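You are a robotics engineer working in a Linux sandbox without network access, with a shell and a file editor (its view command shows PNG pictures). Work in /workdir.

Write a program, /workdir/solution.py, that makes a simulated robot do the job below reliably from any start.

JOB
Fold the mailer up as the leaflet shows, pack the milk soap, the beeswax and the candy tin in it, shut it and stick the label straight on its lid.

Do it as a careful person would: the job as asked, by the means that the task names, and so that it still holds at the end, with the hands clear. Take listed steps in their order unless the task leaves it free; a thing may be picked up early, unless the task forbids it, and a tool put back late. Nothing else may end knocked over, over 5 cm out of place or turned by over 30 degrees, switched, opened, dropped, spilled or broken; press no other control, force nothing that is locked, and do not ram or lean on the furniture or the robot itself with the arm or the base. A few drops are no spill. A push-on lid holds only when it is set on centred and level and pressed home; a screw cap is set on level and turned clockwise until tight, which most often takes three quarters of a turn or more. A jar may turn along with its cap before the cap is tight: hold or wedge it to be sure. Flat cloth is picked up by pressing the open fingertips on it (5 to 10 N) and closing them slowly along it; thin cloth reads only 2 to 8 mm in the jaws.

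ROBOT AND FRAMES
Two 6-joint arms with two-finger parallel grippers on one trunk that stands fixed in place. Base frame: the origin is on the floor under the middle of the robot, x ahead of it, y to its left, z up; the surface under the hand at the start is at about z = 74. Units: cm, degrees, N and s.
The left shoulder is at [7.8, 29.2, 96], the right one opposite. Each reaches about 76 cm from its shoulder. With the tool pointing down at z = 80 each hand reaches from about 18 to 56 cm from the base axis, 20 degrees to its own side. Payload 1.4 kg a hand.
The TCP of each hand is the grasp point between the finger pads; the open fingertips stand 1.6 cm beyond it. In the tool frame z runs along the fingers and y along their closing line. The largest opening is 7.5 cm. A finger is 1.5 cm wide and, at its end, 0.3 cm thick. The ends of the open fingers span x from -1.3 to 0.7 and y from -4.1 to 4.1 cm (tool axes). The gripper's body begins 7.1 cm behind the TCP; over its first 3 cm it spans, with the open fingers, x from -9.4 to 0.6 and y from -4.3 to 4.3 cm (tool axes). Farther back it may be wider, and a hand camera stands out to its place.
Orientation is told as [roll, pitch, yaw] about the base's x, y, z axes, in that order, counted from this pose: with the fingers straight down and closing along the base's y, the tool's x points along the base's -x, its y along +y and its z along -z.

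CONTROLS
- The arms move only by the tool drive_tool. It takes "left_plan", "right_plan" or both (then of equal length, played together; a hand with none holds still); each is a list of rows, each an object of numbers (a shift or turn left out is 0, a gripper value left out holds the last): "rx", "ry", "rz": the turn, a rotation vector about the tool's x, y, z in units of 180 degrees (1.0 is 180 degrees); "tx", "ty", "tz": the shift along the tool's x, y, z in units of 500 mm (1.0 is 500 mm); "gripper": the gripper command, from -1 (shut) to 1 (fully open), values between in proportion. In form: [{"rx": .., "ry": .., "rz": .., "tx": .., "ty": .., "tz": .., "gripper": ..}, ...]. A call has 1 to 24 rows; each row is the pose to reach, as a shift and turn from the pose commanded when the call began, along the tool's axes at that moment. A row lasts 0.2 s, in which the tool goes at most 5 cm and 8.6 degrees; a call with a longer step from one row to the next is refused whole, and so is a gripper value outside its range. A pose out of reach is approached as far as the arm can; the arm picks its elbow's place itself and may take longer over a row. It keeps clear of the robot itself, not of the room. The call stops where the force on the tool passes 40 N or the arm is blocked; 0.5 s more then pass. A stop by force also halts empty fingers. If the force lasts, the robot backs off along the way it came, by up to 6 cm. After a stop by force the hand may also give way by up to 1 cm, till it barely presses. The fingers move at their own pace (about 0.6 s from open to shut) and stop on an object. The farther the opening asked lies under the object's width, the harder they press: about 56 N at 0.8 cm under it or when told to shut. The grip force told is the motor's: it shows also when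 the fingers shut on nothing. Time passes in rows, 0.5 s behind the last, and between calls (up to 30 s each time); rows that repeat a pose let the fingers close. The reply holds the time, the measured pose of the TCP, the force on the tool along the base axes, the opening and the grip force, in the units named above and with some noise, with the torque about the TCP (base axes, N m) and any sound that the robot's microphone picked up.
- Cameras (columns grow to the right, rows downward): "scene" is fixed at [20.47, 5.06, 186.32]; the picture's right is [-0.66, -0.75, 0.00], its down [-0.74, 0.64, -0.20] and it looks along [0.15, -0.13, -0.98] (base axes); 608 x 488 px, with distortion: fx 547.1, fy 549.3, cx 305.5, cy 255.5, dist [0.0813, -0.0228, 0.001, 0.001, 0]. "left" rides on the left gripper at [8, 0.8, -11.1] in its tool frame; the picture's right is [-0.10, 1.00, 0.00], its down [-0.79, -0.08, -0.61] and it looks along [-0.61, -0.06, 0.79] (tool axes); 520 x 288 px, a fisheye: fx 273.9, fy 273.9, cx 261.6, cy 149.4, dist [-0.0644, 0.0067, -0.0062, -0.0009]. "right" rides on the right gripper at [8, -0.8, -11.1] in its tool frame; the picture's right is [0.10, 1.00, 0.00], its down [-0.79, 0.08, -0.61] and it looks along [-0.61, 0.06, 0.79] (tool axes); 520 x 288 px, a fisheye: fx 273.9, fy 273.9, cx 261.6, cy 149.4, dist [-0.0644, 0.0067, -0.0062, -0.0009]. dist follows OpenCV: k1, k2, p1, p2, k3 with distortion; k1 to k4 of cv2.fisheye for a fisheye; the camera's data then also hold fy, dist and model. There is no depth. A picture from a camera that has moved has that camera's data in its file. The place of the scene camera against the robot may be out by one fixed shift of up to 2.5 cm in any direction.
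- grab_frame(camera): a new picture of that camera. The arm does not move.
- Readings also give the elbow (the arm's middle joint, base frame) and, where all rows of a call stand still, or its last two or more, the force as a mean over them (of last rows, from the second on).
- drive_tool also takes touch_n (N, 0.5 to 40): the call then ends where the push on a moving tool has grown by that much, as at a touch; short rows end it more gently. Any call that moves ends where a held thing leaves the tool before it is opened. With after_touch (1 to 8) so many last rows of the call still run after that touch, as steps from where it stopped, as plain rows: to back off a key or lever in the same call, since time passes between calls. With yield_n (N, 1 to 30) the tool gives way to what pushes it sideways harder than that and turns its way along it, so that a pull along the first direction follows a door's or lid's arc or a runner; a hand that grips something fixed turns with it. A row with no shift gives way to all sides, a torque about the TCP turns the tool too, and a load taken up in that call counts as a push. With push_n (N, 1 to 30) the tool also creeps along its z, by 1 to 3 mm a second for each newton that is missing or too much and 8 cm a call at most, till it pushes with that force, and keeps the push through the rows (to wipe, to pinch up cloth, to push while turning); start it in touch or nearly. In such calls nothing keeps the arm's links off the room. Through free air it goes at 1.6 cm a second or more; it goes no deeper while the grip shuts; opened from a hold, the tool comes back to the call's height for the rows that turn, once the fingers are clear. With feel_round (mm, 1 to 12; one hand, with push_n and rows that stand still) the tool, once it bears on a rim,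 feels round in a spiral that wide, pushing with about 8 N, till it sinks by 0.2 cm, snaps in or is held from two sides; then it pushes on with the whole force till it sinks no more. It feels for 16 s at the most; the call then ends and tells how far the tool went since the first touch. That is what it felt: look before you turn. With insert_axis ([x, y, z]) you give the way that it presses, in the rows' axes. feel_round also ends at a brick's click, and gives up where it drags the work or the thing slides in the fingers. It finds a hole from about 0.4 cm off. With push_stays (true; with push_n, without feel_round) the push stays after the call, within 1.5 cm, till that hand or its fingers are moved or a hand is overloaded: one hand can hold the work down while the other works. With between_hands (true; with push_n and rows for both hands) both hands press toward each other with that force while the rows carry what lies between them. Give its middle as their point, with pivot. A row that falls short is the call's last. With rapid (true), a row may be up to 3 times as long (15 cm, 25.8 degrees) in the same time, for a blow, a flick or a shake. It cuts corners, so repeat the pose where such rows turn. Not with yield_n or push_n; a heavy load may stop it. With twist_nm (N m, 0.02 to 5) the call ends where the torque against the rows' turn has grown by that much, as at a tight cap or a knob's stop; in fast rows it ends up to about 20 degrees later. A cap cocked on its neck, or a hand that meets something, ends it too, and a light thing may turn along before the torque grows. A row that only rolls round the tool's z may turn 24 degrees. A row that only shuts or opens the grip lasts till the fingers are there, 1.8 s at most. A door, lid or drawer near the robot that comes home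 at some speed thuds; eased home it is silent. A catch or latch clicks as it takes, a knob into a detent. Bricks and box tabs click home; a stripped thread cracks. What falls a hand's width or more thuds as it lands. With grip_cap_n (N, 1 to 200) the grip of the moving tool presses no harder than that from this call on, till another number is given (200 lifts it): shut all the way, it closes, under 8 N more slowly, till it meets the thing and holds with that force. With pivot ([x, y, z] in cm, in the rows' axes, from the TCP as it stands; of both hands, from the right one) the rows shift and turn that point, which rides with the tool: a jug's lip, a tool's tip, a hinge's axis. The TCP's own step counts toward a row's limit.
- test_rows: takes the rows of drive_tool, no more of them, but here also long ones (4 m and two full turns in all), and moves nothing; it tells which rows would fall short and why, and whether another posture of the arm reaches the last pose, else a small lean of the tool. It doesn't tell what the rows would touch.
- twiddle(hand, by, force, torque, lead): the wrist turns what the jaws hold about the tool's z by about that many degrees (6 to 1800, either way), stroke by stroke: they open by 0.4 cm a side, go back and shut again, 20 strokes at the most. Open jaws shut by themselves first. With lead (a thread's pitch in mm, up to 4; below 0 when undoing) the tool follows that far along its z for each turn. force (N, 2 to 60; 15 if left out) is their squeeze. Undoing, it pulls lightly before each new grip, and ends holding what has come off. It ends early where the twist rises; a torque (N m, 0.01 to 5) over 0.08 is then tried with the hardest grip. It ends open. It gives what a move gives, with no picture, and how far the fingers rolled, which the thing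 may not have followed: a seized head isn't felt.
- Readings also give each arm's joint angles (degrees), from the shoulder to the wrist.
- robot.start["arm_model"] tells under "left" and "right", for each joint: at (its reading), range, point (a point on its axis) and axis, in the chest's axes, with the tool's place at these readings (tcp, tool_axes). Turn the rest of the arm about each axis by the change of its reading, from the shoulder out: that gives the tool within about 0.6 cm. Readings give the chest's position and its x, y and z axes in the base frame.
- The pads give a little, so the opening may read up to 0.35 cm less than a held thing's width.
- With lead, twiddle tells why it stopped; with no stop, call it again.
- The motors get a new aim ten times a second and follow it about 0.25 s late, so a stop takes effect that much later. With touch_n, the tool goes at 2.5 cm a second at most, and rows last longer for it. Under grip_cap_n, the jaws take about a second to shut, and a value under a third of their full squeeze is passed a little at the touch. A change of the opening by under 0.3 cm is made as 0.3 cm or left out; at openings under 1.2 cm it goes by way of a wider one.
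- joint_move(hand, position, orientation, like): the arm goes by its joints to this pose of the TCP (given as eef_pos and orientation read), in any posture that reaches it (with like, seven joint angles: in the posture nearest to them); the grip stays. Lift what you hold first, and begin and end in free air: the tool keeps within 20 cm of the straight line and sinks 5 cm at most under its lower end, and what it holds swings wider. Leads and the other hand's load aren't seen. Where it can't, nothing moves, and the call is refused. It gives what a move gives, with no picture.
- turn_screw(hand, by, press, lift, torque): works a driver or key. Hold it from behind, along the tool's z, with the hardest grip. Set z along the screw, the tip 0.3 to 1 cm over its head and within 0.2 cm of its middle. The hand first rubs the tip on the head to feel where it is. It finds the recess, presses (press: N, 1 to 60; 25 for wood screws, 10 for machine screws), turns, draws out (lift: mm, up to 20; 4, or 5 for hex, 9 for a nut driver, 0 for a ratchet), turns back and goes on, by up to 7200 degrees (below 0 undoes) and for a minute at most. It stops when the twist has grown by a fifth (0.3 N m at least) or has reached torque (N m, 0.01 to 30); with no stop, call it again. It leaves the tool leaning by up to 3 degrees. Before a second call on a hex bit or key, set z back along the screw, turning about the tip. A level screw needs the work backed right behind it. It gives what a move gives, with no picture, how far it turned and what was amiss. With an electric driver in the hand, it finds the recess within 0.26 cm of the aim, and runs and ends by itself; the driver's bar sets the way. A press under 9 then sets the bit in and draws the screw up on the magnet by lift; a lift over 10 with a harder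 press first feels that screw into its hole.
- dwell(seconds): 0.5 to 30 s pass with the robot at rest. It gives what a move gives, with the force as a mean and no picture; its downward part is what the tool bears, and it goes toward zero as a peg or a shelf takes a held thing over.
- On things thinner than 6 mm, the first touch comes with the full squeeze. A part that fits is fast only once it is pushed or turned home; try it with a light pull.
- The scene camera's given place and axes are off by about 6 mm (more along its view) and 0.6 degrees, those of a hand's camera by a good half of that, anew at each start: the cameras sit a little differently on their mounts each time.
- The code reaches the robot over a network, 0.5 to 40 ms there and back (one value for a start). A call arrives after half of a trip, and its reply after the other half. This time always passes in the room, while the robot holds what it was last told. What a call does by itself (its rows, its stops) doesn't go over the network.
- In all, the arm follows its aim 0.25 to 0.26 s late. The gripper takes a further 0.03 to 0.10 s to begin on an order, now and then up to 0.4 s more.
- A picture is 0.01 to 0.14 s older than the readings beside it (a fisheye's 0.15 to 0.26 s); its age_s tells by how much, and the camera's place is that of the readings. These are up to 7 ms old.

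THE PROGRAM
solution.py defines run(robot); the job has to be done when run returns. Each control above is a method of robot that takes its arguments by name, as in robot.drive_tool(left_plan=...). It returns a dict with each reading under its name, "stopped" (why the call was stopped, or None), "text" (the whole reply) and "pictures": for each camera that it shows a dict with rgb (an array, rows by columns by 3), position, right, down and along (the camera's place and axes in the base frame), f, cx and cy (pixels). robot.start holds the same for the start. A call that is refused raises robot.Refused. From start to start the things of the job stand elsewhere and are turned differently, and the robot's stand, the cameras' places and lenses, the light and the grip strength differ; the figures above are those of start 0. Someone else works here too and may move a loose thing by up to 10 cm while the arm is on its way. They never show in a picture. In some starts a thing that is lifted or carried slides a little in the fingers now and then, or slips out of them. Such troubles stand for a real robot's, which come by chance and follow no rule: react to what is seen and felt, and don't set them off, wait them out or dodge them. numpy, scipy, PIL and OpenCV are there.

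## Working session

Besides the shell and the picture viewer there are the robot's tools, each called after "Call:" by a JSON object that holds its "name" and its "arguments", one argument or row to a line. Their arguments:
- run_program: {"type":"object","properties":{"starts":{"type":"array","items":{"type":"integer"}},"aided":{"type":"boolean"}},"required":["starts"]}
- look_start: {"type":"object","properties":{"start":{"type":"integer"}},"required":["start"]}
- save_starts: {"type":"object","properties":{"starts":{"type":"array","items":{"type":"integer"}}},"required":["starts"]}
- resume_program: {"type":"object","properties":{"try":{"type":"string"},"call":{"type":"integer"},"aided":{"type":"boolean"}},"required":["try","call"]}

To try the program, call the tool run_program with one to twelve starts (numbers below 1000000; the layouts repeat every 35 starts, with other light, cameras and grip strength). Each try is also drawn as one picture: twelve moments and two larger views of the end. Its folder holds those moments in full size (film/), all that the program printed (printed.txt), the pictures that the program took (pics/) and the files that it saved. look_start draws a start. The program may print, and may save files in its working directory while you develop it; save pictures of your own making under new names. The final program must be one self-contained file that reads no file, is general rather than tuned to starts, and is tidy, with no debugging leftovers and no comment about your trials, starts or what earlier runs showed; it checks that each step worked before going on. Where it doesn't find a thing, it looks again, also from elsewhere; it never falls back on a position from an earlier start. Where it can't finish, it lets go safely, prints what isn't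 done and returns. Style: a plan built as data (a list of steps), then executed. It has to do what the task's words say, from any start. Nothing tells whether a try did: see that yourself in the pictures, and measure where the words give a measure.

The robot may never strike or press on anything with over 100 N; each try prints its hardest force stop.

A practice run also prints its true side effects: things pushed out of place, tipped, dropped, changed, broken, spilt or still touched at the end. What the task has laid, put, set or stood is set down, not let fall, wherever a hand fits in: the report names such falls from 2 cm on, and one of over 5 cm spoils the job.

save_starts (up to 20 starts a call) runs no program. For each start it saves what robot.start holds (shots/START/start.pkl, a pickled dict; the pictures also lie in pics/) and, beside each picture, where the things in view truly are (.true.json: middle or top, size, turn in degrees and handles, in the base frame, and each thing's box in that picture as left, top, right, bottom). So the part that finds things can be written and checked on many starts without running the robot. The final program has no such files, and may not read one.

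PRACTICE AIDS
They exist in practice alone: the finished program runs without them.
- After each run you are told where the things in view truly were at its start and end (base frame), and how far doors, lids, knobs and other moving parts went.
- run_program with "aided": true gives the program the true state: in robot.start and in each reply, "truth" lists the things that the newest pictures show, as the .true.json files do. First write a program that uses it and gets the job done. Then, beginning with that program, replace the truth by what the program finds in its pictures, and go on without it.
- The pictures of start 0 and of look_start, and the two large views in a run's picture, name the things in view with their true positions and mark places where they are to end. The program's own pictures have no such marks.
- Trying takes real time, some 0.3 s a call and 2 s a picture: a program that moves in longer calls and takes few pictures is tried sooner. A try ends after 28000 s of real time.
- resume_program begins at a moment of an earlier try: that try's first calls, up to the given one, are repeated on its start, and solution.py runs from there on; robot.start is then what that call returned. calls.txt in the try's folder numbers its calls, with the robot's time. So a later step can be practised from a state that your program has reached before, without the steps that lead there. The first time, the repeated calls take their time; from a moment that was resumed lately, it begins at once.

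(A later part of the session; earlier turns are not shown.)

```bash
cd /workdir; cat src/50_planner.py; cat tools/dbg.py; cat tools/tv.py
```

```text
# ---------------------------------------------------------------- rehearsing and placing

def stack(goals):
    return Goal(*map(np.array, zip(*goals)))


def interpolate(starts, goals, step, turn):
    """Tracks of equal length from each hand's start through its goals."""
    tracks, starts = {hand: [] for hand in goals}, dict(starts)
    for ends in zip(*goals.values()):
        legs, count = [], 1
        for hand, b in zip(goals, ends):
            a, starts[hand] = starts[hand], b
            if a.width == b.width:
                a = a._replace(point=a.point + a.axes @ (b.offset - a.offset), offset=b.offset)
            spin = turn_between(a.axes, b.axes)
            count = max(count, norm(b.point - a.point) / step, norm(spin) / turn,
                        norm(b.force - a.force) / 4, abs(b.width - a.width) / 2)
            legs.append((hand, a, b, spin))
        for f in np.linspace(0, 1, int(np.ceil(count - 1e-6)) + 1)[1:]:
            for hand, a, b, spin in legs:
                mixed = Goal(*[p + f * (q - p) for p, q in zip(a, b)])
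                tracks[hand].append(mixed._replace(axes=a.axes @ rot(f * spin)))
    return tracks


def moments(script):
    """Where the hands are in the course of a script, without those that differ little."""
    now, kept = {}, []

    def note():
        last = kept[-1] if kept else {}
        if now and (set(now) != set(last) or any(
                norm(g.point - last[h].point) + norm(turn_between(g.axes, last[h].axes)) / 4
                + norm(g.force - last[h].force) / 2 > 2 for h, g in now.items())):
            kept.append(dict(now))

    for entry in script:
        if isinstance(entry, Travel):
            now[entry.hand] = entry.goal
            now = {hand: goal for hand, goal in now.items() if goal}
            note()
        moves = entry.moves if isinstance(entry, (Scoop, Seat)) else [entry]
        for goals in [m.goals for m in moves if isinstance(m, Move)]:
            tracks = interpolate({h: now.get(h, goals[h][0]) for h in goals}, goals, 2, 8)
            for row in zip(*tracks.values()):
                now.update(zip(tracks, row))
                note()
    return kept


def in_batches(function, values, size):
    return np.concatenate([function(values[k:k + size]) for k in range(0, len(values), size)])


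def walk_back(previous, node):
    """The nodes of a shortest path, from its start to this node."""
    chain = [node]
    while previous[chain[0]] >= 0:
        chain.insert(0, previous[chain[0]])
    return chain


def block_distance(points, site, size):
    """Distance of points from a block that stands on the table."""
    axes, origin = frame(site)
    local = (points - origin) @ axes - UP * size[2] / 2
    return norm(np.maximum(abs(local) - np.divide(size, 2), 0))


class Room:
    """What the arms and the mailer have to keep clear of, and the reckoning of how well they do.
    Every `slack` is a margin in about cm: below zero the thing cannot be done."""
    TRUNK_FRONT, TRUNK_TOP = 16.6, 86.0

    def __init__(self):
        self.arms = {hand: Arm(hand) for hand in HANDS}
        self.near, self.right, self.left = 0.0, -80.0, 80.0
        self.leaflet = np.array([200.0, 0, 0])   # the middle of its foot, and the foot's slope
        self.label, self.items = None, {}
        self.site, self.angles, self.card = None, FLAT, KDTree([ZERO])

    def place_mailer(self, site, angles):
        self.site, self.angles = site, angles
        self.card = KDTree(at_site(site, surface_points(angles)))

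    def surroundings(self):
        """The part of the table that the mailer and the hands round it take up."""
        return KDTree(self.site[:2] + 14 * heading(np.arange(0, 360, 10.0))[:, :2])

    def off_leaflet(self, points):
        x, y, z = np.moveaxis(points - [*self.leaflet[:2], TABLE], -1, 0)
        return np.maximum(0.87 * (self.leaflet[2] * y - x) + 0.45 * z, abs(y) - 23)

    def distance(self, points):
        """Distance of points from the feeder, the leaning leaflet and the walls."""
        distance = np.minimum(self.off_leaflet(points), 68 - abs(points[..., 1]))
        if self.label is None:
            return distance
        feeder = self.label + np.r_[heading(self.label[2])[:2] * (FEEDER_BEHIND_LABEL - 1.2), 0]
        return np.minimum(distance, block_distance(points, feeder, FEEDER_SIZE + 2.4 * X))

    def clearance(self, hull, parts=slice(None)):
        around = (self.distance(hull_points(hull, 4)).min(-1) - HULL_RADIUS)[..., parts].min(-1)
        above = (hull[..., 2].min(-1) - TABLE - HULL_RADIUS)[..., PAST_FINGERS].min(-1)
        return np.minimum(around - 0.5, above + 0.5)

    def loose_clearance(self, hull, without=None):
        """How far hulls keep from the mailer and the items."""
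        points = hull_points(hull, 6)
        distance = self.card.query(points, distance_upper_bound=10)[0]
        for name in self.items.keys() - {without}:
            distance = np.minimum(distance, block_distance(points, self.items[name], ITEMS[name][:3]))
        return (distance.min(-1) - HULL_RADIUS).min(-1)

    def trunk_clearance(self, hull):
        outside = np.maximum(hull[..., 0] - self.TRUNK_FRONT, hull[..., 2] - self.TRUNK_TOP)
        return (outside.min(-1) - HULL_RADIUS).min(-1)

    def hand_slack(self, hand, goal, parts=slice(None)):
        """The slack of one arm at goals in the room's frame, and its true and commanded hulls."""
        arm = self.arms[hand]
        q, reach = arm.joints(goal)
        sent = q + arm.preload(q, goal)
        true, told = arm.hull(arm.posture(q), goal.width), arm.hull(arm.nominal(sent), goal.width)
        bent = (np.minimum(q, sent)[..., 2] - FOREARM_KINK - 12) / 6
        off_table = goal.point[..., 0] - self.near - 0.5 + 5 * np.maximum(
            goal.point[..., 2] - TABLE - 1, 0)
        slacks = [reach + 0.5, bent, (joint_slack(sent) - 1) / 3, (joint_slack(q) - 1) / 3,
                  self.clearance(true, parts), self.trunk_clearance(told), off_table]
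        return np.min(np.broadcast_arrays(*slacks), 0), true, told

    def hands_slack(self, goals, parts=slice(None)):
        """The slack of one hand, or of both and between them, at goals in the room's frame."""
        slacks, *hulls = zip(*[self.hand_slack(*pair, parts) for pair in goals.items()])
        slack = np.min(slacks, 0)
        if len(goals) == 2:
            uncrossed = goals['left'].point[..., 1] - goals['right'].point[..., 1] + 8
            slack = np.minimum(slack, uncrossed / 4)
            alive = slack > -1
            for left, right in hulls * alive.any().item():
                slack[alive] = np.minimum(slack[alive], hull_gap(left[alive], right[alive]) + 0.3)
        return slack

    def slack(self, rows, sites, parts=slice(None)):
        """The slack of a script's moments (columns) with its frame at each of the sites."""
        sites = np.atleast_2d(np.asarray(sites, float))
        slack = np.zeros((len(sites), len(rows)))
        for hands in {frozenset(row) for row in rows}:
            columns = [k for k, row in enumerate(rows) if row.keys() == hands]
            goals = {hand: stack([rows[k][hand] for k in columns]) for hand in hands}
            slack[:, columns] = in_batches(
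                lambda some: self.hands_slack({hand: placed_goal(some[:, None], goal)
                                               for hand, goal in goals.items()}, parts),
                sites, 1500 // len(columns) + 1)
        return slack

    def mailer_slack(self, sites):
        """How well the mailer stands on the table at the sites, clear of the things round it."""
        card, base = surface_points(self.angles, 4.0), np.c_[PANELS['base'].outline, np.zeros(4)]
        around = in_batches(lambda some: self.distance(at_site(some, card)).min(-1), sites, 300)
        return np.minimum(around - 0.7, at_site(sites, base)[..., 0].min(-1) - self.near)


def course(arm, start, end, shares):
    """Goals on the way between postures; the fingertips go evenly round the shoulder."""
    def polar(q):
        tip = arm.posture(q).tip - arm.shoulder
        return np.stack([bearing(tip), norm(tip[..., :2]), tip[..., 2]], -1)

    shares = shares[:, None]
    swing, radius, height = ((1 - shares) * polar(start) + shares * polar(end)).T
    points = arm.shoulder + radius[:, None] * heading(swing) + height[:, None] * UP
    axes = arm.posture(start + shares * (end - start)).axes
    return Goal(points, axes, np.zeros(len(shares)), 0 * points, 0 * points)


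def find_way(room, hand, start, goal, other_hulls, seed):
    """A short track through free air: the cheapest chain of courses between scattered stops.
    The courses from a stop are examined only once that stop lies on the best chain so far."""
    arm, random = room.arms[hand], np.random.default_rng(seed)

    def toll(track):
        slack, *hulls = room.hand_slack(hand, track._replace(width=max(start.width, goal.width)))
        free = np.min([room.loose_clearance(hulls[0]), room.clearance(hulls[0]) + 1,
                       track.point[:, 2] - TABLE,
                       *[hull_gap(*pair) - 0.5 for pair in zip(hulls, other_hulls)]], 0)
        return (0.3 * np.maximum(3.5 - free, 0) ** 2 + 30 * np.maximum(0.7 - free, 0)
                + 200 * np.maximum(0.2 - slack, 0))

    ends, resting = arm.joints(stack([start, goal]))[0], arm.joints(arm.parked(45))[0]
    stops = course(arm, *ends, np.clip(random.uniform(-1, 2, 150), 0, 1))
    scatter = random.uniform([-16, -16, -2], [8, 16, 26], (150, 3)) - 6 * stops.axes[..., 2]
    stops = shifted(stops, scatter * random.uniform(0.15, 1, (150, 1)))
    q = np.r_[ends, [resting], arm.joints(stops)[0][np.argsort(toll(stops) // 2, stable=True)[:45]]]
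    tips = arm.posture(q).tip
    rows = np.maximum(norm(tips[:, None] - tips) / 4.2, abs(q[:, None] - q).max(-1) / 7)
    cost, unseen, chain = rows + 1, set(range(len(q))), [0, 1]
    while unseen & set(chain):
        stop = min(unseen & set(chain))
        unseen.remove(stop)
        if unseen:
            counts = (2 * rows[stop, list(unseen)]).astype(int) + 1
            others = np.repeat(list(unseen), counts)
            shares = np.concatenate([(np.arange(count) + 0.5) / count for count in counts])
            cost[stop] += np.bincount(others, toll(course(arm, q[stop], q[others], shares)), len(q))
            cost[:, stop] = cost[stop]
        chain = walk_back(dijkstra(cost, indices=0, return_predecessors=True)[1], 1)
    legs = [course(arm, q[a], q[b], np.linspace(0, 1, int(rows[a, b]) + 2)[1:])
            for a, b in zip(chain, chain[1:])]
    track = Goal(*map(np.concatenate, zip(*legs)))
    widths = np.linspace(start.width, goal.width, len(track.point) + 1)[1:]
    return [*map(Goal._make, zip(*track._replace(width=widths)))][:-1] + [goal]


class Routes:
    """The cheapest ways to take the mailer anywhere else. A grip gives the hands' goals with
    the mailer at a site, or drawn `out` from there; on the way it may be changed for another."""
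    STEP, SHAPE = np.array([2.5, 2.5, 12.0]), np.array([15, 21, 31])
    REGRIP, DIGGING = 5, 5

    def __init__(self, room, grips):
        self.corner = np.r_[(room.site[:2] - [22, -22]) % self.STEP[:2] + [22, -22],
                            room.site[2] - 180]
        self.sites = self.corner + self.STEP * np.indices(self.SHAPE).reshape(3, -1).T
        standing = room.mailer_slack(self.sites)
        crowding = np.where(standing > min(-3, room.mailer_slack(room.site[None])[0] - 1),
                            3 * np.maximum(1.5 - standing, 0) ** 2, np.inf)
        self.tolls = np.array([self.toll(room, grip, 0, crowding) for grip in grips])
        *held, free = np.arange((len(grips) + 1) * len(self.sites)).reshape(-1, *self.SHAPE)
        links = []
        for grip, nodes, toll in zip(grips, held, self.tolls):
            regrip = self.REGRIP + self.toll(room, grip, 2.6, toll)
            links += [(nodes, free, regrip), (free, nodes, regrip)]
            digs = np.stack([np.maximum(norm((goal.point - room.arms[hand].shoulder)[:, :2])
                                        - TRAILING_REACH, 0) * (goal.force[:, 2] < 0)
                             for hand, goal in grip(self.sites).items()], -1)
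            for axis, way in product(range(3), (1, -1)):
                a, cost, dig = (np.moveaxis(v, axis, 0)[::way] for v in (
                    nodes, toll.reshape(self.SHAPE), digs.reshape(*self.SHAPE, -1)))
                digging = self.DIGGING * np.maximum(dig[1:] - dig[:-1], 0).sum(-1)
                links.append((a[:-1], a[1:], (cost[:-1] + cost[1:]) / 2 + digging))
        a, b, cost = (np.concatenate([part.ravel() for part in parts]) for parts in zip(*links))
        a, b, cost = (part[np.isfinite(cost)] for part in (a, b, cost))
        graph = sparse.csr_matrix((cost, (a, b)), 2 * [free.max() + 1])
        costs, self.previous = dijkstra(graph, True, free.flat[self.cell(room.site)], True)
        self.costs = costs[free.ravel()]

    def toll(self, room, grip, out, base):
        """What it costs at each site, beyond a base cost, to have the hands in this grip."""
        def cost(sites):
            goals = grip(sites, out)
            slack, tilt = room.hands_slack(goals), sum(1 + g.axes[:, 2, 2] for g in goals.values())
            return np.where(slack > -1, 1 + 8 * tilt + 2 * np.maximum(2 - slack, 0) ** 2
                            + 100 * np.maximum(0.4 - slack, 0), np.inf)

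        toll, passable = base.copy(), np.isfinite(base)
        if passable.any():
            toll[passable] += in_batches(cost, self.sites[passable], 1500)
        return toll

    def cell(self, sites):
        offsets = sites - self.corner
        offsets[..., 2] %= 360
        cells = np.clip(np.round(offsets / self.STEP).astype(int), 0, self.SHAPE - 1)
        return np.ravel_multi_index(cells.T, self.SHAPE)

    def cost(self, sites):
        return self.costs[self.cell(sites)]

    def legs(self, target):
        """The way to the target as (number of the grip, sites) for each grip that it takes."""
        free = len(self.tolls)
        chain = walk_back(self.previous, free * len(self.sites) + self.cell(target))
        if len(chain) == 1:
            chain = [self.tolls[:, self.cell(target)].argmin() * len(self.sites) + self.cell(target)]
        grips, cells = np.divmod(chain, len(self.sites))
        changes = np.flatnonzero(np.diff(grips)) + 1
        legs = [(grip, self.sites[some]) for grip, some
                in zip(grips[np.r_[0, changes]], np.split(cells, changes)) if grip != free]
        grip, sites = legs.pop()
        legs.append((grip, np.r_[sites, [[*target[:2], sites[-1, 2] + wrap(target[2] - sites[-1, 2])]]]))
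        return [(grip, self.straightened(grip, sites)) for grip, sites in legs]

    def straightened(self, grip, sites):
        way, at = [sites[0]], 0
        while at < len(sites) - 1:
            for to in range(len(sites) - 1, at, -1):
                count = int(2 * abs((sites[to] - sites[at]) / self.STEP).max()) + 2
                line = np.linspace(sites[at], sites[to], count)
                tolls = [self.tolls[grip, self.cell(way)].max() for way in (line, sites[at:to + 1])]
                if tolls[0] <= tolls[1] + 1:
                    break
            way, at = way + list(line[1:]), to
        return np.array(way)


def choose_site(room, rows, facing, routes):
    """The site near which a script has the most slack, if it is not too far to get to; and that
    slack. The script's moments are tried on all sites only once they have proved to be tight."""
    steps = np.array([2.0, 2.0, 6.0])
    shape = (13, 22, 11)
    sites = [32, -16, facing - 30] + steps * np.indices(shape).reshape(3, -1).T
    cost = routes.cost(sites)
    if not np.isfinite(cost).any():
        raise Trouble('the hands find no way to move the mailer')
    slack, tried = np.clip(room.mailer_slack(sites), -3, 1), set()
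    while True:
        nearby = ndimage.uniform_filter(slack.reshape(shape), 3, mode='nearest').ravel()
        best = np.argmax(slack + nearby - 0.005 * cost - 0.002 * abs(sites[:, 2] - facing))
        around = sites[best] + np.r_[[ZERO], np.diag(steps), -np.diag(steps)]
        tight = set(room.slack(rows, around).argmin(1)) - tried
        if not tight:
            return sites[best], slack[best]
        tried |= tight
        alive = slack > -3
        slack[alive] = room.slack([rows[k] for k in tight], sites[alive]).min(1).clip(-3, slack[alive])


def trodden(room, tracks):
    """The points of the table that the hands come near on their (hand, goals)."""
    points = []
    for hand, goals in tracks:
        hull = hull_points(room.hand_slack(hand, goals)[1], 4)
        points.append(hull[hull[..., 2] - HULL_RADIUS[:, None] < TABLE + 3.5])
    return np.concatenate(points)


def choose_grip(room, name, leans):
    """The item's site, turned the way that the left hand can take it, and the hand's lean."""
    item, site = ITEMS[name], room.items[name]
    turns = np.arange(0, 360, 15 if item.length == item.width else 180)
    choices = [(site + turn * UP, lean) for turn, lean in product(turns, leans)]
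    goals = stack([placed_goal(site, item_grip(item, lean, back))
                   for site, lean in choices for back in (0, 3, 5.5, 8)])
    slack, hull, _ = room.hand_slack('left', goals)
    slack = np.minimum(slack, room.loose_clearance(hull, name) + 0.7).reshape(-1, 4).min(1)
    outward = bearing(site - room.arms['left'].shoulder)
    awkward = [abs(lean - 30) / 50 + abs(wrap(site[2] - outward)) / 300 for site, lean in choices]
    best = np.argmax(np.minimum(slack, 1.5) - awkward - 10 * (slack < 0))
    return choices[best] if slack[best] >= 0 else None


def choose_parking(room, name, lean, busy, overview):
    """A place for an item off the busy part of the table, where it is easily taken up again."""
    places = np.array(list(product(np.arange(room.near + 6, room.near + 42, 2),
                                   np.arange(22, room.left - 6, 2), [TABLE])))
    sites = np.c_[places[:, :2], bearing(places - room.arms['left'].shoulder)]
    rows = [{'left': item_grip(ITEMS[name], angle, back)} for angle in (lean, 30)
            for back in (0, 3, 5.5, 8)]
    apart = [norm(places[:, :2] - site[:2]) - 9.5 for other, site in room.items.items() if other != name]
    fit_for_it = np.min([room.slack(rows, sites).min(1), room.card.query(places)[0] - 7, *apart], 0)
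    score = (np.minimum(busy.query(places[:, :2])[0], 9) + 10 * np.minimum(fit_for_it - 0.5, 0)
             + np.minimum(overview.margin(places) - 25, 0).clip(-20) / 10 + 0.1 * places[:, 1] - 0.03 * norm(places[:, :2] - room.items[name][:2]))
    return sites[score.argmax()]


def viewing(arm, aim, toward, zenith, distance, spin, off_axis=28):
    """Goals at which a hand's camera looks at a point past the open fingers."""
    view = leaning(aim, toward, zenith).axes
    axes = view @ rot(np.multiply.outer(spin, UP)) @ rot(off_axis * Y)
    points = aim - np.asarray(distance)[..., None] * view[..., 2] - apply(axes, arm.seat)
    return Goal(points, axes, 7.5 + 0 * points[..., 0], 0 * points, 0 * points)


def overlook(room, hand, aim, toward=0, zenith=10, distance=42):
    """A view of a point that comes as near as may be to this bearing and angle from the zenith."""
    ways = np.array(list(product(range(-90, 121, 30), (10, 25, 40, 55), [distance], range(-180, 180, 30))))
    goals = viewing(room.arms[hand], np.array(aim), *ways.T, off_axis=20)
    slack, hull, _ = room.hand_slack(hand, goals)
    amiss = abs(ways[:, :2] - [toward, zenith]) @ [zenith / 6000, 0.01]
    best = np.argmax(np.minimum(slack, room.loose_clearance(hull) - 2).clip(max=2) - amiss)
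    return Goal(*(part[best] for part in goals))


def choose_views(room, hand, aim, count, taken):
    """Views of a point from postures unlike one another and unlike those already taken."""
    arm, random = room.arms[hand], np.random.default_rng(len(taken))
    goals = viewing(arm, aim, *random.uniform([-180, 0, 29, -180], [180, 52, 40, 180], (3000, 4)).T)
    slack, hull, _ = room.hand_slack(hand, goals)
    q = arm.joints(goals)[0]
    free = np.flatnonzero((slack > 2.5) & (goals.point[:, 2] > TABLE + 12)
                          & ((arm.sign * hull[..., 1]).min((-1, -2)) > -20))
    if len(free) < count:
        raise Trouble(f'the {hand} hand finds no view of the table')
    scale, chosen = 1 / q[free].std(0), []
    for _ in range(count):
        others = np.array([arm.joints(arm.parked(0))[0], *taken, *q[chosen]])
        novelty = norm((q[free, None] - others) * scale).min(1)
        detour = abs(q[free] - (q[chosen[-1]] if chosen else others[0])).max(1)
        chosen.append(free[np.argmax(novelty - np.maximum(detour - 70, 0) / 20)])
    return [Goal(*(part[k] for part in goals)) for k in chosen]


import pickle, time, sys, traceback
np.set_printoptions(precision=1, suppress=True, linewidth=200)
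_G = globals(); STOP = _G.get('STOP', 99); TRIES = _G.get('TR', TRIES); FROM = None
TN = {'front wall': 'front', 'back wall': 'back', 'lid': 'lid', 'tuck flap': 'tuck'}
for _s in HANDS:
    for _a, _b in (('front ear', 'front ear'), ('back ear', 'back ear'), ('outer wall', 'outer'), ('wall top', 'top'), ('inner wall', 'inner'), ('lid wing', 'wing')): TN[_s + ' ' + _a] = _s + ' ' + _b
short = lambda k: k[0].upper() + ''.join(w[0] for w in k.split()[1:]) if ' ' in k else k
class D: t0 = 0; things = {}; ang = {}; calls = 0; log = []; trace = []; job = None; pic = None; states = {}
def tr(*a): D.trace.append('%4.0f #%d ' % (D.job.rig.reply['time'], D.calls) + ' '.join(map(str, a)))
def pr(*a): tr(*a); print(D.trace[-1])
def tsite(n, d=90):
    t = D.things.get(n); return np.array([*t['centre'][:2], wrap(t['yaw'] + d)]) if t else np.zeros(3)
def angs(a): return ' '.join('%s %.0f' % (short(k), v) for k, v in sorted(a.items()) if abs(v) > 2.5)
def state(): return 'M%s t%s %s' % (tsite('mailer'), D.things.get('mailer', {}).get('tilt'), angs(D.ang)) if D.things else ''
def thing(n):
    t = D.things.get(n)
    if not t: return ''
    m = tsite('mailer'); return '%s inM %s yaw %.0f tilt %s' % (n, (np.array(t['centre']) - frame(m)[1]) @ frame(m)[0], wrap(t['yaw'] + 90 * (n == 'label') - m[2], 180), t['tilt'])
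class Spy:
    def __init__(s, r):
        global FROM, PLAN
        s.r = r; s.start = r.start; s.Refused = r.Refused
        if 'FROMS' in _G:
            s.start = r.dwell(seconds=0.5); t, i, S = min(FROMS, key=lambda f: abs(f[0] + 0.8 - s.start['time'])); FROM = i, pickle.loads(S); FROM[1]['calls'] += 1
        D.t0 = s.start['time']; PLAN = PLAN[FROM[0] if FROM else 0:STOP]
    def __getattr__(s, n):
        def f(**a):
            rep = getattr(s.r, n)(**a); D.calls += 1
            if rep.get('time', 0) > _G.get('TMAX', 1500) + D.t0: raise RuntimeError('time cap')
            for t in rep.get('truth', []):
                D.things[t['name']] = t
                if 'now' in t and t['name'][7:] in TN: D.ang[TN[t['name'][7:]]] = t['now']
            if rep.get('heard'): tr('HEARD', rep['heard'])
            if n == 'grab_frame': D.pic = (D.calls, a['camera'], {k: v for k, v in rep['pictures'][a['camera']].items() if k != 'rgb'})
            return rep
        return f
def snapshot(j):
    r, g = j.room, j.rig; plain = lambda x: tuple(x)
    return dict(room={k: getattr(r, k) for k in ('near', 'right', 'left', 'leaflet', 'label', 'items', 'site', 'angles')}, arms={h: (a.error, a.seat, a.seat_axes) for h, a in r.arms.items()},
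                rig=dict(scene_pose=g.scene_pose, sent=g.sent, lag=g.lag, heard=g.heard), aimed={h: tuple(x) for h, x in g.aimed.items()},
                job={k: v for k, v in vars(j).items() if k not in ('room', 'rig', 'holder', 'sights', 'overview')}, sights={h: [tuple(x) for x in v] for h, v in j.sights.items()},
                holder=j.holder and ('base' if j.holder is BASE_HOLD else j.holder.hand), calls=D.calls)
def note(kind, **k):
    D.log.append(pickle.loads(pickle.dumps(dict(kind=kind, pic=D.pic, things=D.things, ang=D.ang, state={a: b for a, b in snapshot(D.job).items() if a != 'sights'}, **k))))
def save():
    open('trace.txt', 'w').write('\n'.join(D.trace) + '\n'); pickle.dump((D.log, D.states), open('log.pkl', 'wb'))
_move = Rig.move
def _m(s, entry, site=None):
    try: _move(s, entry, site)
    finally:
        Q = frame(D.job.room.site)[0]; o = []
        for h in entry.goals: o.append('%s %s err%s F%s w%s g%.0f' % (h[0], (s.aimed[h].point - frame(D.job.room.site)[1]) @ Q, (s.contact(h) - s.aimed[h].point) @ Q, (np.array(s.reply[h + '_contact_force']) @ Q).round().astype(int), s.opening(h), s.reply[h + '_gripper_force']))
        tr('  ', *o, '|', state(), thing(D.job.carried))
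Rig.move = _m
_Job = Job
class Job(_Job):
    def __init__(s, robot):
        if FROM: robot.start = {**robot.start, 'pictures': {c: dict(position=[0, 0, 0], right=X, down=Y, along=UP) for c in ('scene', *HANDS)}}
        super().__init__(robot); D.job = s
        if FROM:
            S = FROM[1]; vars(s.room).update(S['room']); s.room.place_mailer(s.room.site, s.room.angles); vars(s.rig).update(S['rig']); vars(s).update(S['job']); D.calls = S['calls']
            for h, a in s.room.arms.items(): a.error, a.seat, a.seat_axes = S['arms'][h]; s.rig.aimed[h] = Goal(*S['aimed'][h]); s.sights[h] = [Sight(*x) for x in S['sights'][h]]
            s.overview = s.picture('scene')
            s.holder = {None: None, 'base': BASE_HOLD, **WALL_HOLD}[S['holder']]
    def travel(s, hand, goal):
        n = D.calls; super().travel(hand, goal)
        if D.calls > n: tr('   travel', hand[0], goal.point, '|', state())
    def look(s, *a, **k):
        before = s.room.site, s.room.angles
        try: super().look(*a, **k)
        finally: note('look', before=before); tr(' LOOK', s.room.site, angs({k: s.room.angles.get(k, 0) for k in s.loose}), '| d', np.r_[s.room.site[:2] - tsite('mailer')[:2], wrap(s.room.site[2] - tsite('mailer')[2])], state())
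    def glance(s):
        try: super().glance()
        finally: note('glance')
    def sighted(s, picture, name, *a):
        r = super().sighted(picture, name, *a); note('sighted', name=name, found=r, pose=(picture.position, picture.axes))
        t = tsite(name, 90 * (name == 'label')); tr(' SEEN', name, D.pic[1], r, '' if r is None else 'd %s' % np.r_[r[:2] - t[:2], wrap(r[2] - t[2], 180)]); return r
    def back_off(s):
        pr('TROUBLE', sys.exc_info()[1], '|', state()); s.rig.robot.grab_frame(camera='scene'); super().back_off()
_cal = calibrate
def calibrate(arm, sights):
    n = _cal(arm, sights); tr(' CAL', n, len(sights), arm.error); return n
_cs = choose_site
def choose_site(*a):
    r = _cs(*a); tr(' SITE', r[0], round(r[1], 2)); return r
def _wrap(i, st):
    def act(job, *a):
        D.states[i, D.calls] = pickle.dumps(snapshot(job)); tr('STEP', i, st.name); save(); st.action(job, *a)
    return st._replace(action=act)
PLAN = [_wrap(i, p) for i, p in enumerate(PLAN)]
_run = run
def run(robot):
    try: _run(Spy(robot))
    except Exception: print(traceback.format_exc()[-900:]); tr(traceback.format_exc())
    finally: pr('END', state(), *[thing(n) for n in (*ITEMS, 'label') if STOP > 24]); save()
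# compact trace viewer: tv.py RUNDIR from_regex nlines [occurrence]
import sys,re
L=open('/workdir/runs/%s/trace.txt'%sys.argv[1]).read().splitlines()
occ=int(sys.argv[4]) if len(sys.argv)>4 else 0
i=[k for k,l in enumerate(L) if re.search(sys.argv[2],l)][occ]
last={}; lastM=''
for l in L[i:i+int(sys.argv[3])]:
    m=re.search(r'M\[([^\]]*)\] t(\S+)(.*)$',l)
    if m:
        rest=m.group(3); extra=''
        k=re.search(r'(milk soap|beeswax|candy tin|label) inM.*',rest)
        if k: extra=k.group(0); rest=rest[:k.start()]
        a=dict(re.findall(r'(\w+) (-?\d+)',rest)); ch=['%s %s'%(k,a.get(k,'0')) for k in sorted({*a,*last}) if abs(int(a.get(k,0))-int(last.get(k,0)))>=1]
        M=' '.join(m.group(1).split())+' t'+m.group(2); last=a
        l=l[:m.start()]+(M if M!=lastM else '')+' '+' '.join(ch)+' '+extra; lastM=M
    l=re.sub(r'\[ +','[',l); l=re.sub(r' +\]',']',l); l=re.sub(r'\.(?=[ \]])','',l); l=re.sub(r' +',' ',l).replace('-0 ','0 ').replace('0.','.') if False else re.sub(r' +',' ',l)
    if 'travel' in l and l.rstrip().endswith('|'): continue
    print(l.strip())
```

```bash
cd /workdir; ls runs | tail -15; python3 tools/tv.py 052_start18 "STEP 24" 110
```

```text
049_start9
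050_start11
051_start0
052_start12
052_start13
052_start14
052_start15
052_start16
052_start17
052_start18
052_start19
052_start20
052_start21
052_start22
052_start23
806 #377 STEP 24 shut the lid with its wings and flap inside
814 #379 travel l [50.1 15.7 86.9] | 44.6 -1 0 t0 Lbe 90 Lfe 90 Li 95 Lo 90 Lt 84 Rbe 90 Rfe 90 Ri 91 Ro 90 Rt 88 back 89 front 90
822 #383 l [6.2 12.1 12.9] err[-0.2 0.1 -0.2] F[-2 0 0] w3.52 g0 r [6.2 -12.1 12.9] err[-0 0.2 -0.1] F[-4 -1 0] w3.32 g0 |
824 #384 l [6.2 12.1 12.9] err[0 -0 -0.2] F[-2 1 0] w0.22 g56 r [6.2 -12.1 12.9] err[-0 0.3 -0.1] F[-3 -1 0] w0.22 g56 |
826 #385 l [3.2 11 13] err[0 0 -0.2] F[2 0 1] w0.22 g56 r [3.2 -11 13] err[0.2 0.2 -0.1] F[3 1 -1] w0.22 g56 | Lw 44 Rw 44
830 #386 l [0.3 7.9 11.6] err[-0.2 0 -0.1] F[1 1 2] w0.22 g57 r [0.3 -7.9 11.6] err[0.1 0.1 0] F[2 1 0] w0.2 g56 | 44.7 -0.9 0 t1 Lw 94 Rw 95 lid 14
831 #387 l [-0.8 7.9 10.1] err[-0.1 -0 -0.2] F[1 1 2] w0.22 g57 r [-0.8 -7.9 10.1] err[0.1 0.1 0] F[-1 -1 2] w0.22 g56 | 44.7 -0.9 0 t0
833 #388 l [-1.3 8.1 8.7] err[-0.1 0 -0.1] F[1 1 1] w0.22 g56 r [-1.3 -8.1 8.7] err[0.1 0.1 0.1] F[1 0 4] w0.22 g55 | 44.7 -0.9 0 t1 Lw 91 Rw 92
834 #389 r [-1.3 -8.1 8.7] err[-0 -0 -0.1] F[0 1 1] w1.41 g0 | 44.7 -0.8 1 t1 Rw 88
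836 #390 r [-5.7 -8 9.9] err[-0.1 0.1 -0.1] F[2 0 -2] w1.41 g0 | lid 40
842 #392 r [-3.5 -2 19.9] err[-0.1 0.1 -0.3] F[-4 -2 -1] w2.0 g0 | Lw 90 back 91
843 #393 r [-4.6 -2 18.9] err[0.2 0.2 -0.1] F[3 1 0] w2.0 g0 |
844 #394 l [-1.3 8.1 8.7] err[-0.1 0.1 -0.3] F[0 -1 2] w1.41 g0 | 44.7 -0.8 1 t0 Lw 88
845 #395 l [-5.8 8 9.6] err[-0.1 0.1 -0.2] F[0 -1 0] w1.41 g0 |
848 #396 l [-6 12.5 9.5] err[0 0.1 -0] F[-2 -1 2] w0.0 g43 |
852 #397 l [-3.5 6.9 6.4] err[-0.3 -0 -0.3] F[-2 2 13] w0.0 g43 | 44.7 -0.9 0 t0 Li 90 Lt 91 Lw 89 lid 39
854 #398 r [-6.3 -0 17.4] err[-0.3 -0.2 -0.3] F[2 0 3] w5.94 g0 | Li 86 Lt 94 lid 47 tuck 11
855 #399 r [-6.9 0 16.3] err[-0.3 -0.2 -0.6] F[2 0 4] w5.94 g0 | tuck 27
856 #400 r [-7.3 -0 15.1] err[-0.1 -0.2 -0.7] F[1 -1 4] w5.94 g0 | tuck 43
858 #401 r [-7.2 -0 13.9] err[0.1 -0.3 -0.8] F[-2 -1 4] w5.96 g0 | tuck 57
859 #402 r [-6.9 -0 12.6] err[0.3 -0.4 -0.5] F[-4 -2 3] w5.59 g1 | tuck 69
860 #403 r [-6.1 0 11.6] err[0.5 -0.4 -0.4] F[-2 1 4] w5.92 g2 | lid 48 tuck 83
861 #404 r [-5.2 0 10.8] err[0.7 -0.3 -0.3] F[-1 1 2] w5.54 g1 | tuck 101
863 #405 r [-4 0 10.4] err[0.7 -0.3 0.2] F[-1 0 3] w4.73 g0 | lid 47 tuck 116
864 #406 r [-3.2 -0 10.4] err[-0.1 -0.1 0.1] F[1 0 3] w3.85 g4 | 44.8 -0.9 0 t0 lid 46 tuck 123
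867 #407 l [-4 16 10] err[-0.2 0.1 0.1] F[0 0 -2] w0.0 g44 | Lt 93 Lw 88
869 #408 r [-3.5 -0 9.7] err[-0 -0 0.2] F[-1 0 6] w4.18 g2 | lid 48 tuck 120
870 #409 r [-3.7 0 8.9] err[-0.2 -0 0.1] F[-1 0 4] w4.18 g3 | lid 55
871 #410 r [-4 0 8.1] err[-0.1 -0 0.1] F[1 1 4] w4.18 g3 | lid 60
873 #411 r [-4.2 0 7.4] err[-0.1 -0.1 -0] F[1 1 3] w4.33 g3 | lid 65 tuck 116
875 #412 r [-1.7 0 10.2] err[0 -0.4 -0.3] F[-1 -1 1] w5.19 g0 | 44.2 -1 0 t0 tuck 106
876 #413 r [-1.9 0 9.8] err[0.3 -0.4 -0.1] F[-1 -1 3] w6.01 g0 | 44.1 -1 0 t0 Lw 89 Rw 89 lid 66 tuck 105
878 #414 r [-2.2 -0 9] err[0.7 -0.3 0] F[0 -1 2] w7.41 g0 | lid 71 tuck 104
879 #415 r [-2.5 0 7.9] err[0.6 -0.2 -0.3] F[3 -1 5] w7.41 g1 | lid 83 tuck 96
880 #416 r [-2.5 0 6.8] err[0.6 -0.2 -0.2] F[1 -1 8] w7.41 g0 | front 89 lid 91 tuck 88
882 #417 r [-2.5 0 6.8] err[0.3 -0.4 -0.4] F[1 0 14] w7.41 g0 |
884 #418 r [-2.5 0 10.8] err[-0.1 -0.3 -0.1] F[1 1 0] w7.41 g0 |
899 #425 LOOK [43.4 -2 -0.1] lid 86 | d [-0.7 -1 -0.1]
899 #425 STEP 25 stick the label on the lid
901 #427 LOOK [43.4 -2 -0] | d [-0.7 -1 -0]
901 #427 SEEN label scene [33.7 -36.4 -32.5] d [-0.7 -0.9 0.5]
912 #431 SEEN label right [33.8 -36.6 -32.5] d [-0.6 -1.1 0.5]
914 #432 r [-12.1 -33 7.5] err[-0.1 -0.1 -0.2] F[-1 0 0] w2.97 g0 |
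916 #433 r [-11 -33.3 8.8] err[0 0 0] F[1 0 0] w0.02 g56 |
916 #433 TROUBLE stopped in row 3 (right hand): the force on the tool passed its limit at 40 N (the readings are from after the stop); the commanded pose is now the measured one |
919 #437 r [-11 -33.3 8.8] err[0.1 0 0.1] F[1 0 0] w1.21 g0 |
920 #438 r [-14.5 -31 14.1] err[-0.1 0 -0.2] F[0 -1 -1] w1.21 g0 |
929 #442 LOOK [43.4 -2 -0.1] | d [-0.7 -1 -0.1]
929 #442 STEP 25 stick the label on the lid
931 #444 LOOK [43.4 -2 -0.1] | d [-0.7 -1 -0.1]
931 #444 SEEN label scene [34.5 -36.3 -32] d [-0.8 -0.8 1]
941 #448 SEEN label right [34.8 -36.6 -33] d [-0.4 -1.1 0]
944 #449 r [-11.1 -33 7.5] err[-0.1 -0.1 -0.1] F[1 0 2] w3.01 g0 |
949 #450 r [-10.5 -33.3 8.3] err[0 0 0] F[-1 3 4] w0.04 g14 |
949 #450 TROUBLE stopped in row 2 (right hand): the force on the tool passed its limit at 40 N (the readings are from after the stop); the commanded pose is now the measured one |
955 #454 r [-10.5 -33.3 8.3] err[-0.1 0.2 -0.4] F[0 0 1] w1.23 g0 |
956 #455 r [-13.8 -31.1 13.8] err[-0.6 -0 -0.8] F[0 -2 -2] w1.23 g0 |
964 #459 LOOK [43.4 -2 -0] | d [-0.7 -1 -0]
964 #459 STEP 25 stick the label on the lid
966 #461 LOOK [43.4 -2 -0.1] | d [-0.7 -1 -0.1]
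966 #461 SEEN label scene [34.7 -36.2 -32] d [-0.8 -0.8 1]
976 #465 SEEN label right [34.9 -36.4 -33] d [-0.6 -1 0]
978 #466 r [-10.9 -32.8 7.5] err[0 -0.1 -0.1] F[-1 1 1] w3.04 g0 |
981 #467 r [-10.9 -32.8 7.5] err[0.5 -0.4 0.8] F[-5 2 8] w0.02 g52 |
985 #468 r [-18.9 -27.7 16.5] err[-0.1 -0 -0.1] F[-1 -1 -2] w0.02 g53 |
990 #471 r [-2.9 -0 7.6] err[0.1 0.1 0.1] F[1 1 2] w0.02 g53 | label inM [0 0 7.7] yaw 1 tilt 3
1000 #474 l [3 0 7.6] err[-0.1 -0.2 0.1] F[1 1 0] w0.0 g43 | label inM [0 -0.1 7.7] yaw 1 tilt 2
1002 #475 l [3 0 6.6] err[-0.1 -0.2 0.5] F[1 1 10] w0.0 g43 | label inM [0 -0.1 7.7] yaw 1 tilt 6
1003 #476 r [-2.6 -0 8.1] err[-0 -0.1 -0.3] F[-1 0 -3] w1.32 g0 | label inM [-0.2 -0.1 7.4] yaw 1 tilt 12
1005 #477 r [-7.1 0 8.1] err[-0.1 0.1 -0.2] F[1 1 -1] w1.32 g0 | label inM [-0.3 -0.1 6.8] yaw 1 tilt 4
1006 #478 r [-8.6 -0 12.1] err[-0.1 -0 -0.2] F[1 0 -2] w1.32 g0 | label inM [-0.3 -0.1 6.8] yaw 1 tilt 3
1014 #481 l [3 0 8.6] err[-0.6 0.1 -0.8] F[-1 1 -1] w0.0 g44 | label inM [-0.3 -0.1 6.6] yaw 1 tilt 2
1014 #481 STEP 26 press the label down
1021 #484 LOOK [43.2 -2 -0] | d [-0.9 -1 -0]
1032 #487 l [2 -2.2 7.9] err[-0.1 0 -0] F[-2 1 -1] w3.26 g0 |
1035 #488 l [2 -0 7.9] err[-0 0.1 -0] F[3 -1 -1] w3.26 g0 |
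1038 #489 l [2 2.2 7.9] err[-0.2 0.1 -0.2] F[0 1 -1] w3.26 g0 | lid 92
1042 #490 l [-2 -2.2 7.9] err[-0.2 0 -0.6] F[0 0 -1] w3.26 g0 |
1045 #491 l [-2 0 7.9] err[-0.3 0.1 -0.4] F[0 0 -1] w3.26 g0 |
1048 #492 l [-2 2.2 7.9] err[-0.1 0.2 -0.4] F[0 0 0] w3.26 g0 |
1049 #493 l [-2 2.2 10.6] err[0 0 -0] F[0 0 -1] w3.26 g0 |
1055 #496 LOOK [43.3 -2.1 -0.1] | d [-0.8 -1.1 -0.1]
1055 #496 END milk soap inM [0.4 -4.5 1.3] yaw 2 tilt 0 beeswax inM [-0.3 5.3 1.1] yaw -5 tilt 0 candy tin inM [0.2 0.3 1.2] yaw 66 tilt 0 label inM [-0.3 -0.1 6.6] yaw 1 tilt 2
```

```bash
cd /workdir; python3 tools/tv.py 052_start14 "STEP 24" 52 | tail -36; echo; python3 tools/tv.py 052_start15 "STEP 24" 38 | tail -16
```

```text
955 #424 r [-5.7 -8 9.9] err[0 0.1 0] F[1 1 0] w1.41 g0 | lid 39
961 #426 r [-3.5 -2 19.9] err[-0.2 0.1 -0.1] F[-2 -2 -1] w2.01 g0 | 43 6.4 2 t1 back 91
962 #427 r [-4.6 -2 18.9] err[0.2 0.1 0.1] F[3 2 0] w2.01 g0 |
964 #428 l [-1.3 8.1 8.7] err[-0.2 0.4 -0.3] F[1 0 2] w1.4 g0 | 42.9 6.4 1 t0 Lw 88
965 #429 l [-5.8 8 9.6] err[-0.2 -0 -0.2] F[1 -1 -2] w1.4 g0 | 42.6 6.5 3 t0
968 #430 l [-6 12.5 9.5] err[-0.1 0 -0.2] F[0 0 2] w0.0 g44 | lid 38
972 #431 l [-3.5 6.9 6.4] err[-0.2 -0 -0.2] F[-3 0 14] w0.0 g44 | 42.6 6.4 2 t0 Li 89 Lt 92 Lw 89
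974 #432 r [-6.3 0 17.4] err[0.3 -0.3 0.3] F[4 -1 5] w5.97 g0 | Li 86 Lt 94 lid 41 tuck 17
975 #433 r [-6.9 -0 16.3] err[0.2 -0.3 -0.3] F[3 -1 4] w5.97 g0 | tuck 38
976 #434 r [-7.3 -0 15.1] err[0.5 -0.3 -0.5] F[0 -1 3] w5.97 g0 | tuck 54
977 #435 r [-7.2 0 13.9] err[0.8 -0.3 -0.5] F[0 -1 4] w5.98 g0 | tuck 70
978 #436 r [-6.9 -0 12.6] err[1.1 -0.3 -0.4] F[-2 -2 4] w5.68 g0 | tuck 86
979 #437 r [-6.1 0 11.6] err[1.3 -0.5 -0.3] F[-3 -2 2] w5.99 g1 | tuck 100
981 #438 r [-5.2 -0 10.8] err[1.1 -0.4 -0.1] F[-1 0 2] w5.41 g1 | lid 40 tuck 113
982 #439 r [-4 -0 10.4] err[1.1 -0.3 0.4] F[1 1 2] w4.63 g1 | Lw 88 lid 38 tuck 127
983 #440 r [-3.2 0 10.4] err[0.4 -0.1 0.4] F[3 1 2] w3.82 g3 | tuck 132
986 #441 l [-4 16 10] err[-0.1 0 0] F[0 -1 -2] w0.0 g45 | Lt 93
988 #442 r [-3.5 0 9.7] err[0.3 -0.1 0.3] F[1 -1 5] w4.03 g2 | lid 41
990 #443 r [-3.7 -0 8.9] err[0.3 -0.1 0.5] F[1 0 4] w4.06 g2 | 42.5 6.4 2 t0 lid 46
992 #444 r [-4 -0 8.1] err[0.3 -0.1 0.4] F[1 0 3] w4.21 g3 | lid 51 tuck 131
993 #445 r [-4.2 -0 7.4] err[0.3 -0.1 0.4] F[2 1 4] w4.41 g3 | lid 55 tuck 129
995 #446 r [-1.7 -0 10.2] err[0.4 -0.2 0] F[0 -1 2] w4.92 g3 | 41.3 6.3 1 t0 lid 56 tuck 118
997 #447 r [-1.9 0 9.8] err[0.7 -0.2 0.3] F[-1 -1 3] w5.99 g1 | tuck 102
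998 #448 r [-2.2 0 9] err[1.2 -0.1 0.6] F[-1 -2 4] w7.41 g0 | 41.2 6.3 1 t0 lid 59 tuck 82
999 #449 r [-2.5 0 7.9] err[0.7 -0.2 -0] F[2 0 5] w7.41 g1 | Lw 89 Rw 89 lid 79 tuck 78
1001 #450 r [-2.5 -0 6.8] err[0.7 -0.1 0.4] F[0 -3 9] w7.4 g0 | front 91 lid 85 tuck 63
1002 #451 r [-2.5 -0 6.8] err[0.5 -0.3 0.1] F[1 0 16] w7.4 g0 | lid 86 tuck 58
1004 #452 r [-2.5 -0 10.8] err[0.2 -0.4 -0.4] F[0 -1 -1] w7.39 g0 | Lw 88 Rw 88 lid 64 tuck 63
1023 #459 LOOK [40 6.1 1.2] lid 49 | d [-1.2 -0.2 0.2]
1023 #459 TROUBLE the lid stands at only 49 degrees |
1027 #464 LOOK [39.9 6.3 1.2] lid 71 | d [-1.3 -0 0.2]
1027 #464 STEP 24 shut the lid with its wings and flap inside
1043 #469 l [6.2 12.1 12.9] err[-0.1 -0 -0.3] F[3 0 0] w3.48 g0 r [6.2 -12.1 12.9] err[-0.2 0.1 0] F[-2 -1 1] w3.49 g0 |
1045 #470 l [6.2 12.1 12.9] err[-0.1 -0.1 -0.1] F[0 0 0] w0.0 g44 r [6.2 -12.1 12.9] err[0 0.1 0.1] F[-1 0 0] w0.0 g44 |
1045 #470 TROUBLE the left hand is 0.0 cm open |
1047 #472 l [6.2 12.1 12.9] err[-0.2 -0.2 -0.1] F[0 0 0] w1.2 g0 |

1061 #471 r [-6.9 0 16.3] err[-0.4 -0.4 -0.8] F[1 -2 4] w5.98 g0 | tuck 27
1062 #472 r [-7.3 -0 15.1] err[-0.2 -0.4 -0.9] F[0 -1 3] w5.98 g0 | tuck 40
1063 #473 r [-7.2 0 13.9] err[-0.1 -0.4 -1] F[-1 -1 3] w5.98 g0 | tuck 53
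1064 #474 r [-6.9 -0 12.6] err[0.1 -0.5 -0.4] F[-3 -2 4] w5.7 g1 | tuck 61
1065 #475 r [-6.1 0 11.6] err[0.2 -0.5 -0.1] F[-4 -1 3] w5.7 g1 | lid 50 tuck 72
1066 #476 r [-5.2 -0 10.8] err[0.6 -0.5 -0.3] F[-1 2 3] w5.44 g1 | tuck 92
1068 #477 r [-4 0 10.4] err[0.4 -0.4 0.3] F[-2 0 2] w4.67 g1 | lid 49 tuck 104
1069 #478 r [-1.3 -0.1 11.9] err[0 0 0] F[-1 0 1] w4.0 g1 | 45 -0.5 -3 t0 Lt 93 lid 45 tuck 110
1069 #478 TROUBLE stopped in row 2 (right hand): the held thing left the tool; the commanded pose is now the measured one |
1071 #480 l [-3.5 6.7 7] err[0.1 -0.2 0.3] F[-2 1 3] w1.15 g0 | Lt 94 Lw 90 lid 42 tuck 112
1072 #481 l [-7.9 9.8 10.6] err[-0.3 0.2 -0.8] F[0 -1 -3] w1.22 g0 | 45 -0.5 -2 t0 Lt 93 Lw 88 lid 43
1079 #483 travel l [21.6 45.6 99] | back 90
1081 #485 r [-1.3 -0.1 11.9] err[0.2 0.1 0.1] F[-1 -1 2] w5.22 g0 | 45.3 -0.5 -2 t0 lid 41 tuck 103
1083 #486 r [-3.2 -2.6 18] err[-0.4 -0.2 -0.7] F[0 1 -1] w5.22 g0 | 45.3 -0.6 -2 t0 Lw 87 Rw 87 lid 36 tuck 66
1094 #491 LOOK [45 -0.4 -1.4] back 89 | d [-0.3 0.2 0.6]
1094 #491 STEP 24 shut the lid with its wings and flap inside
```

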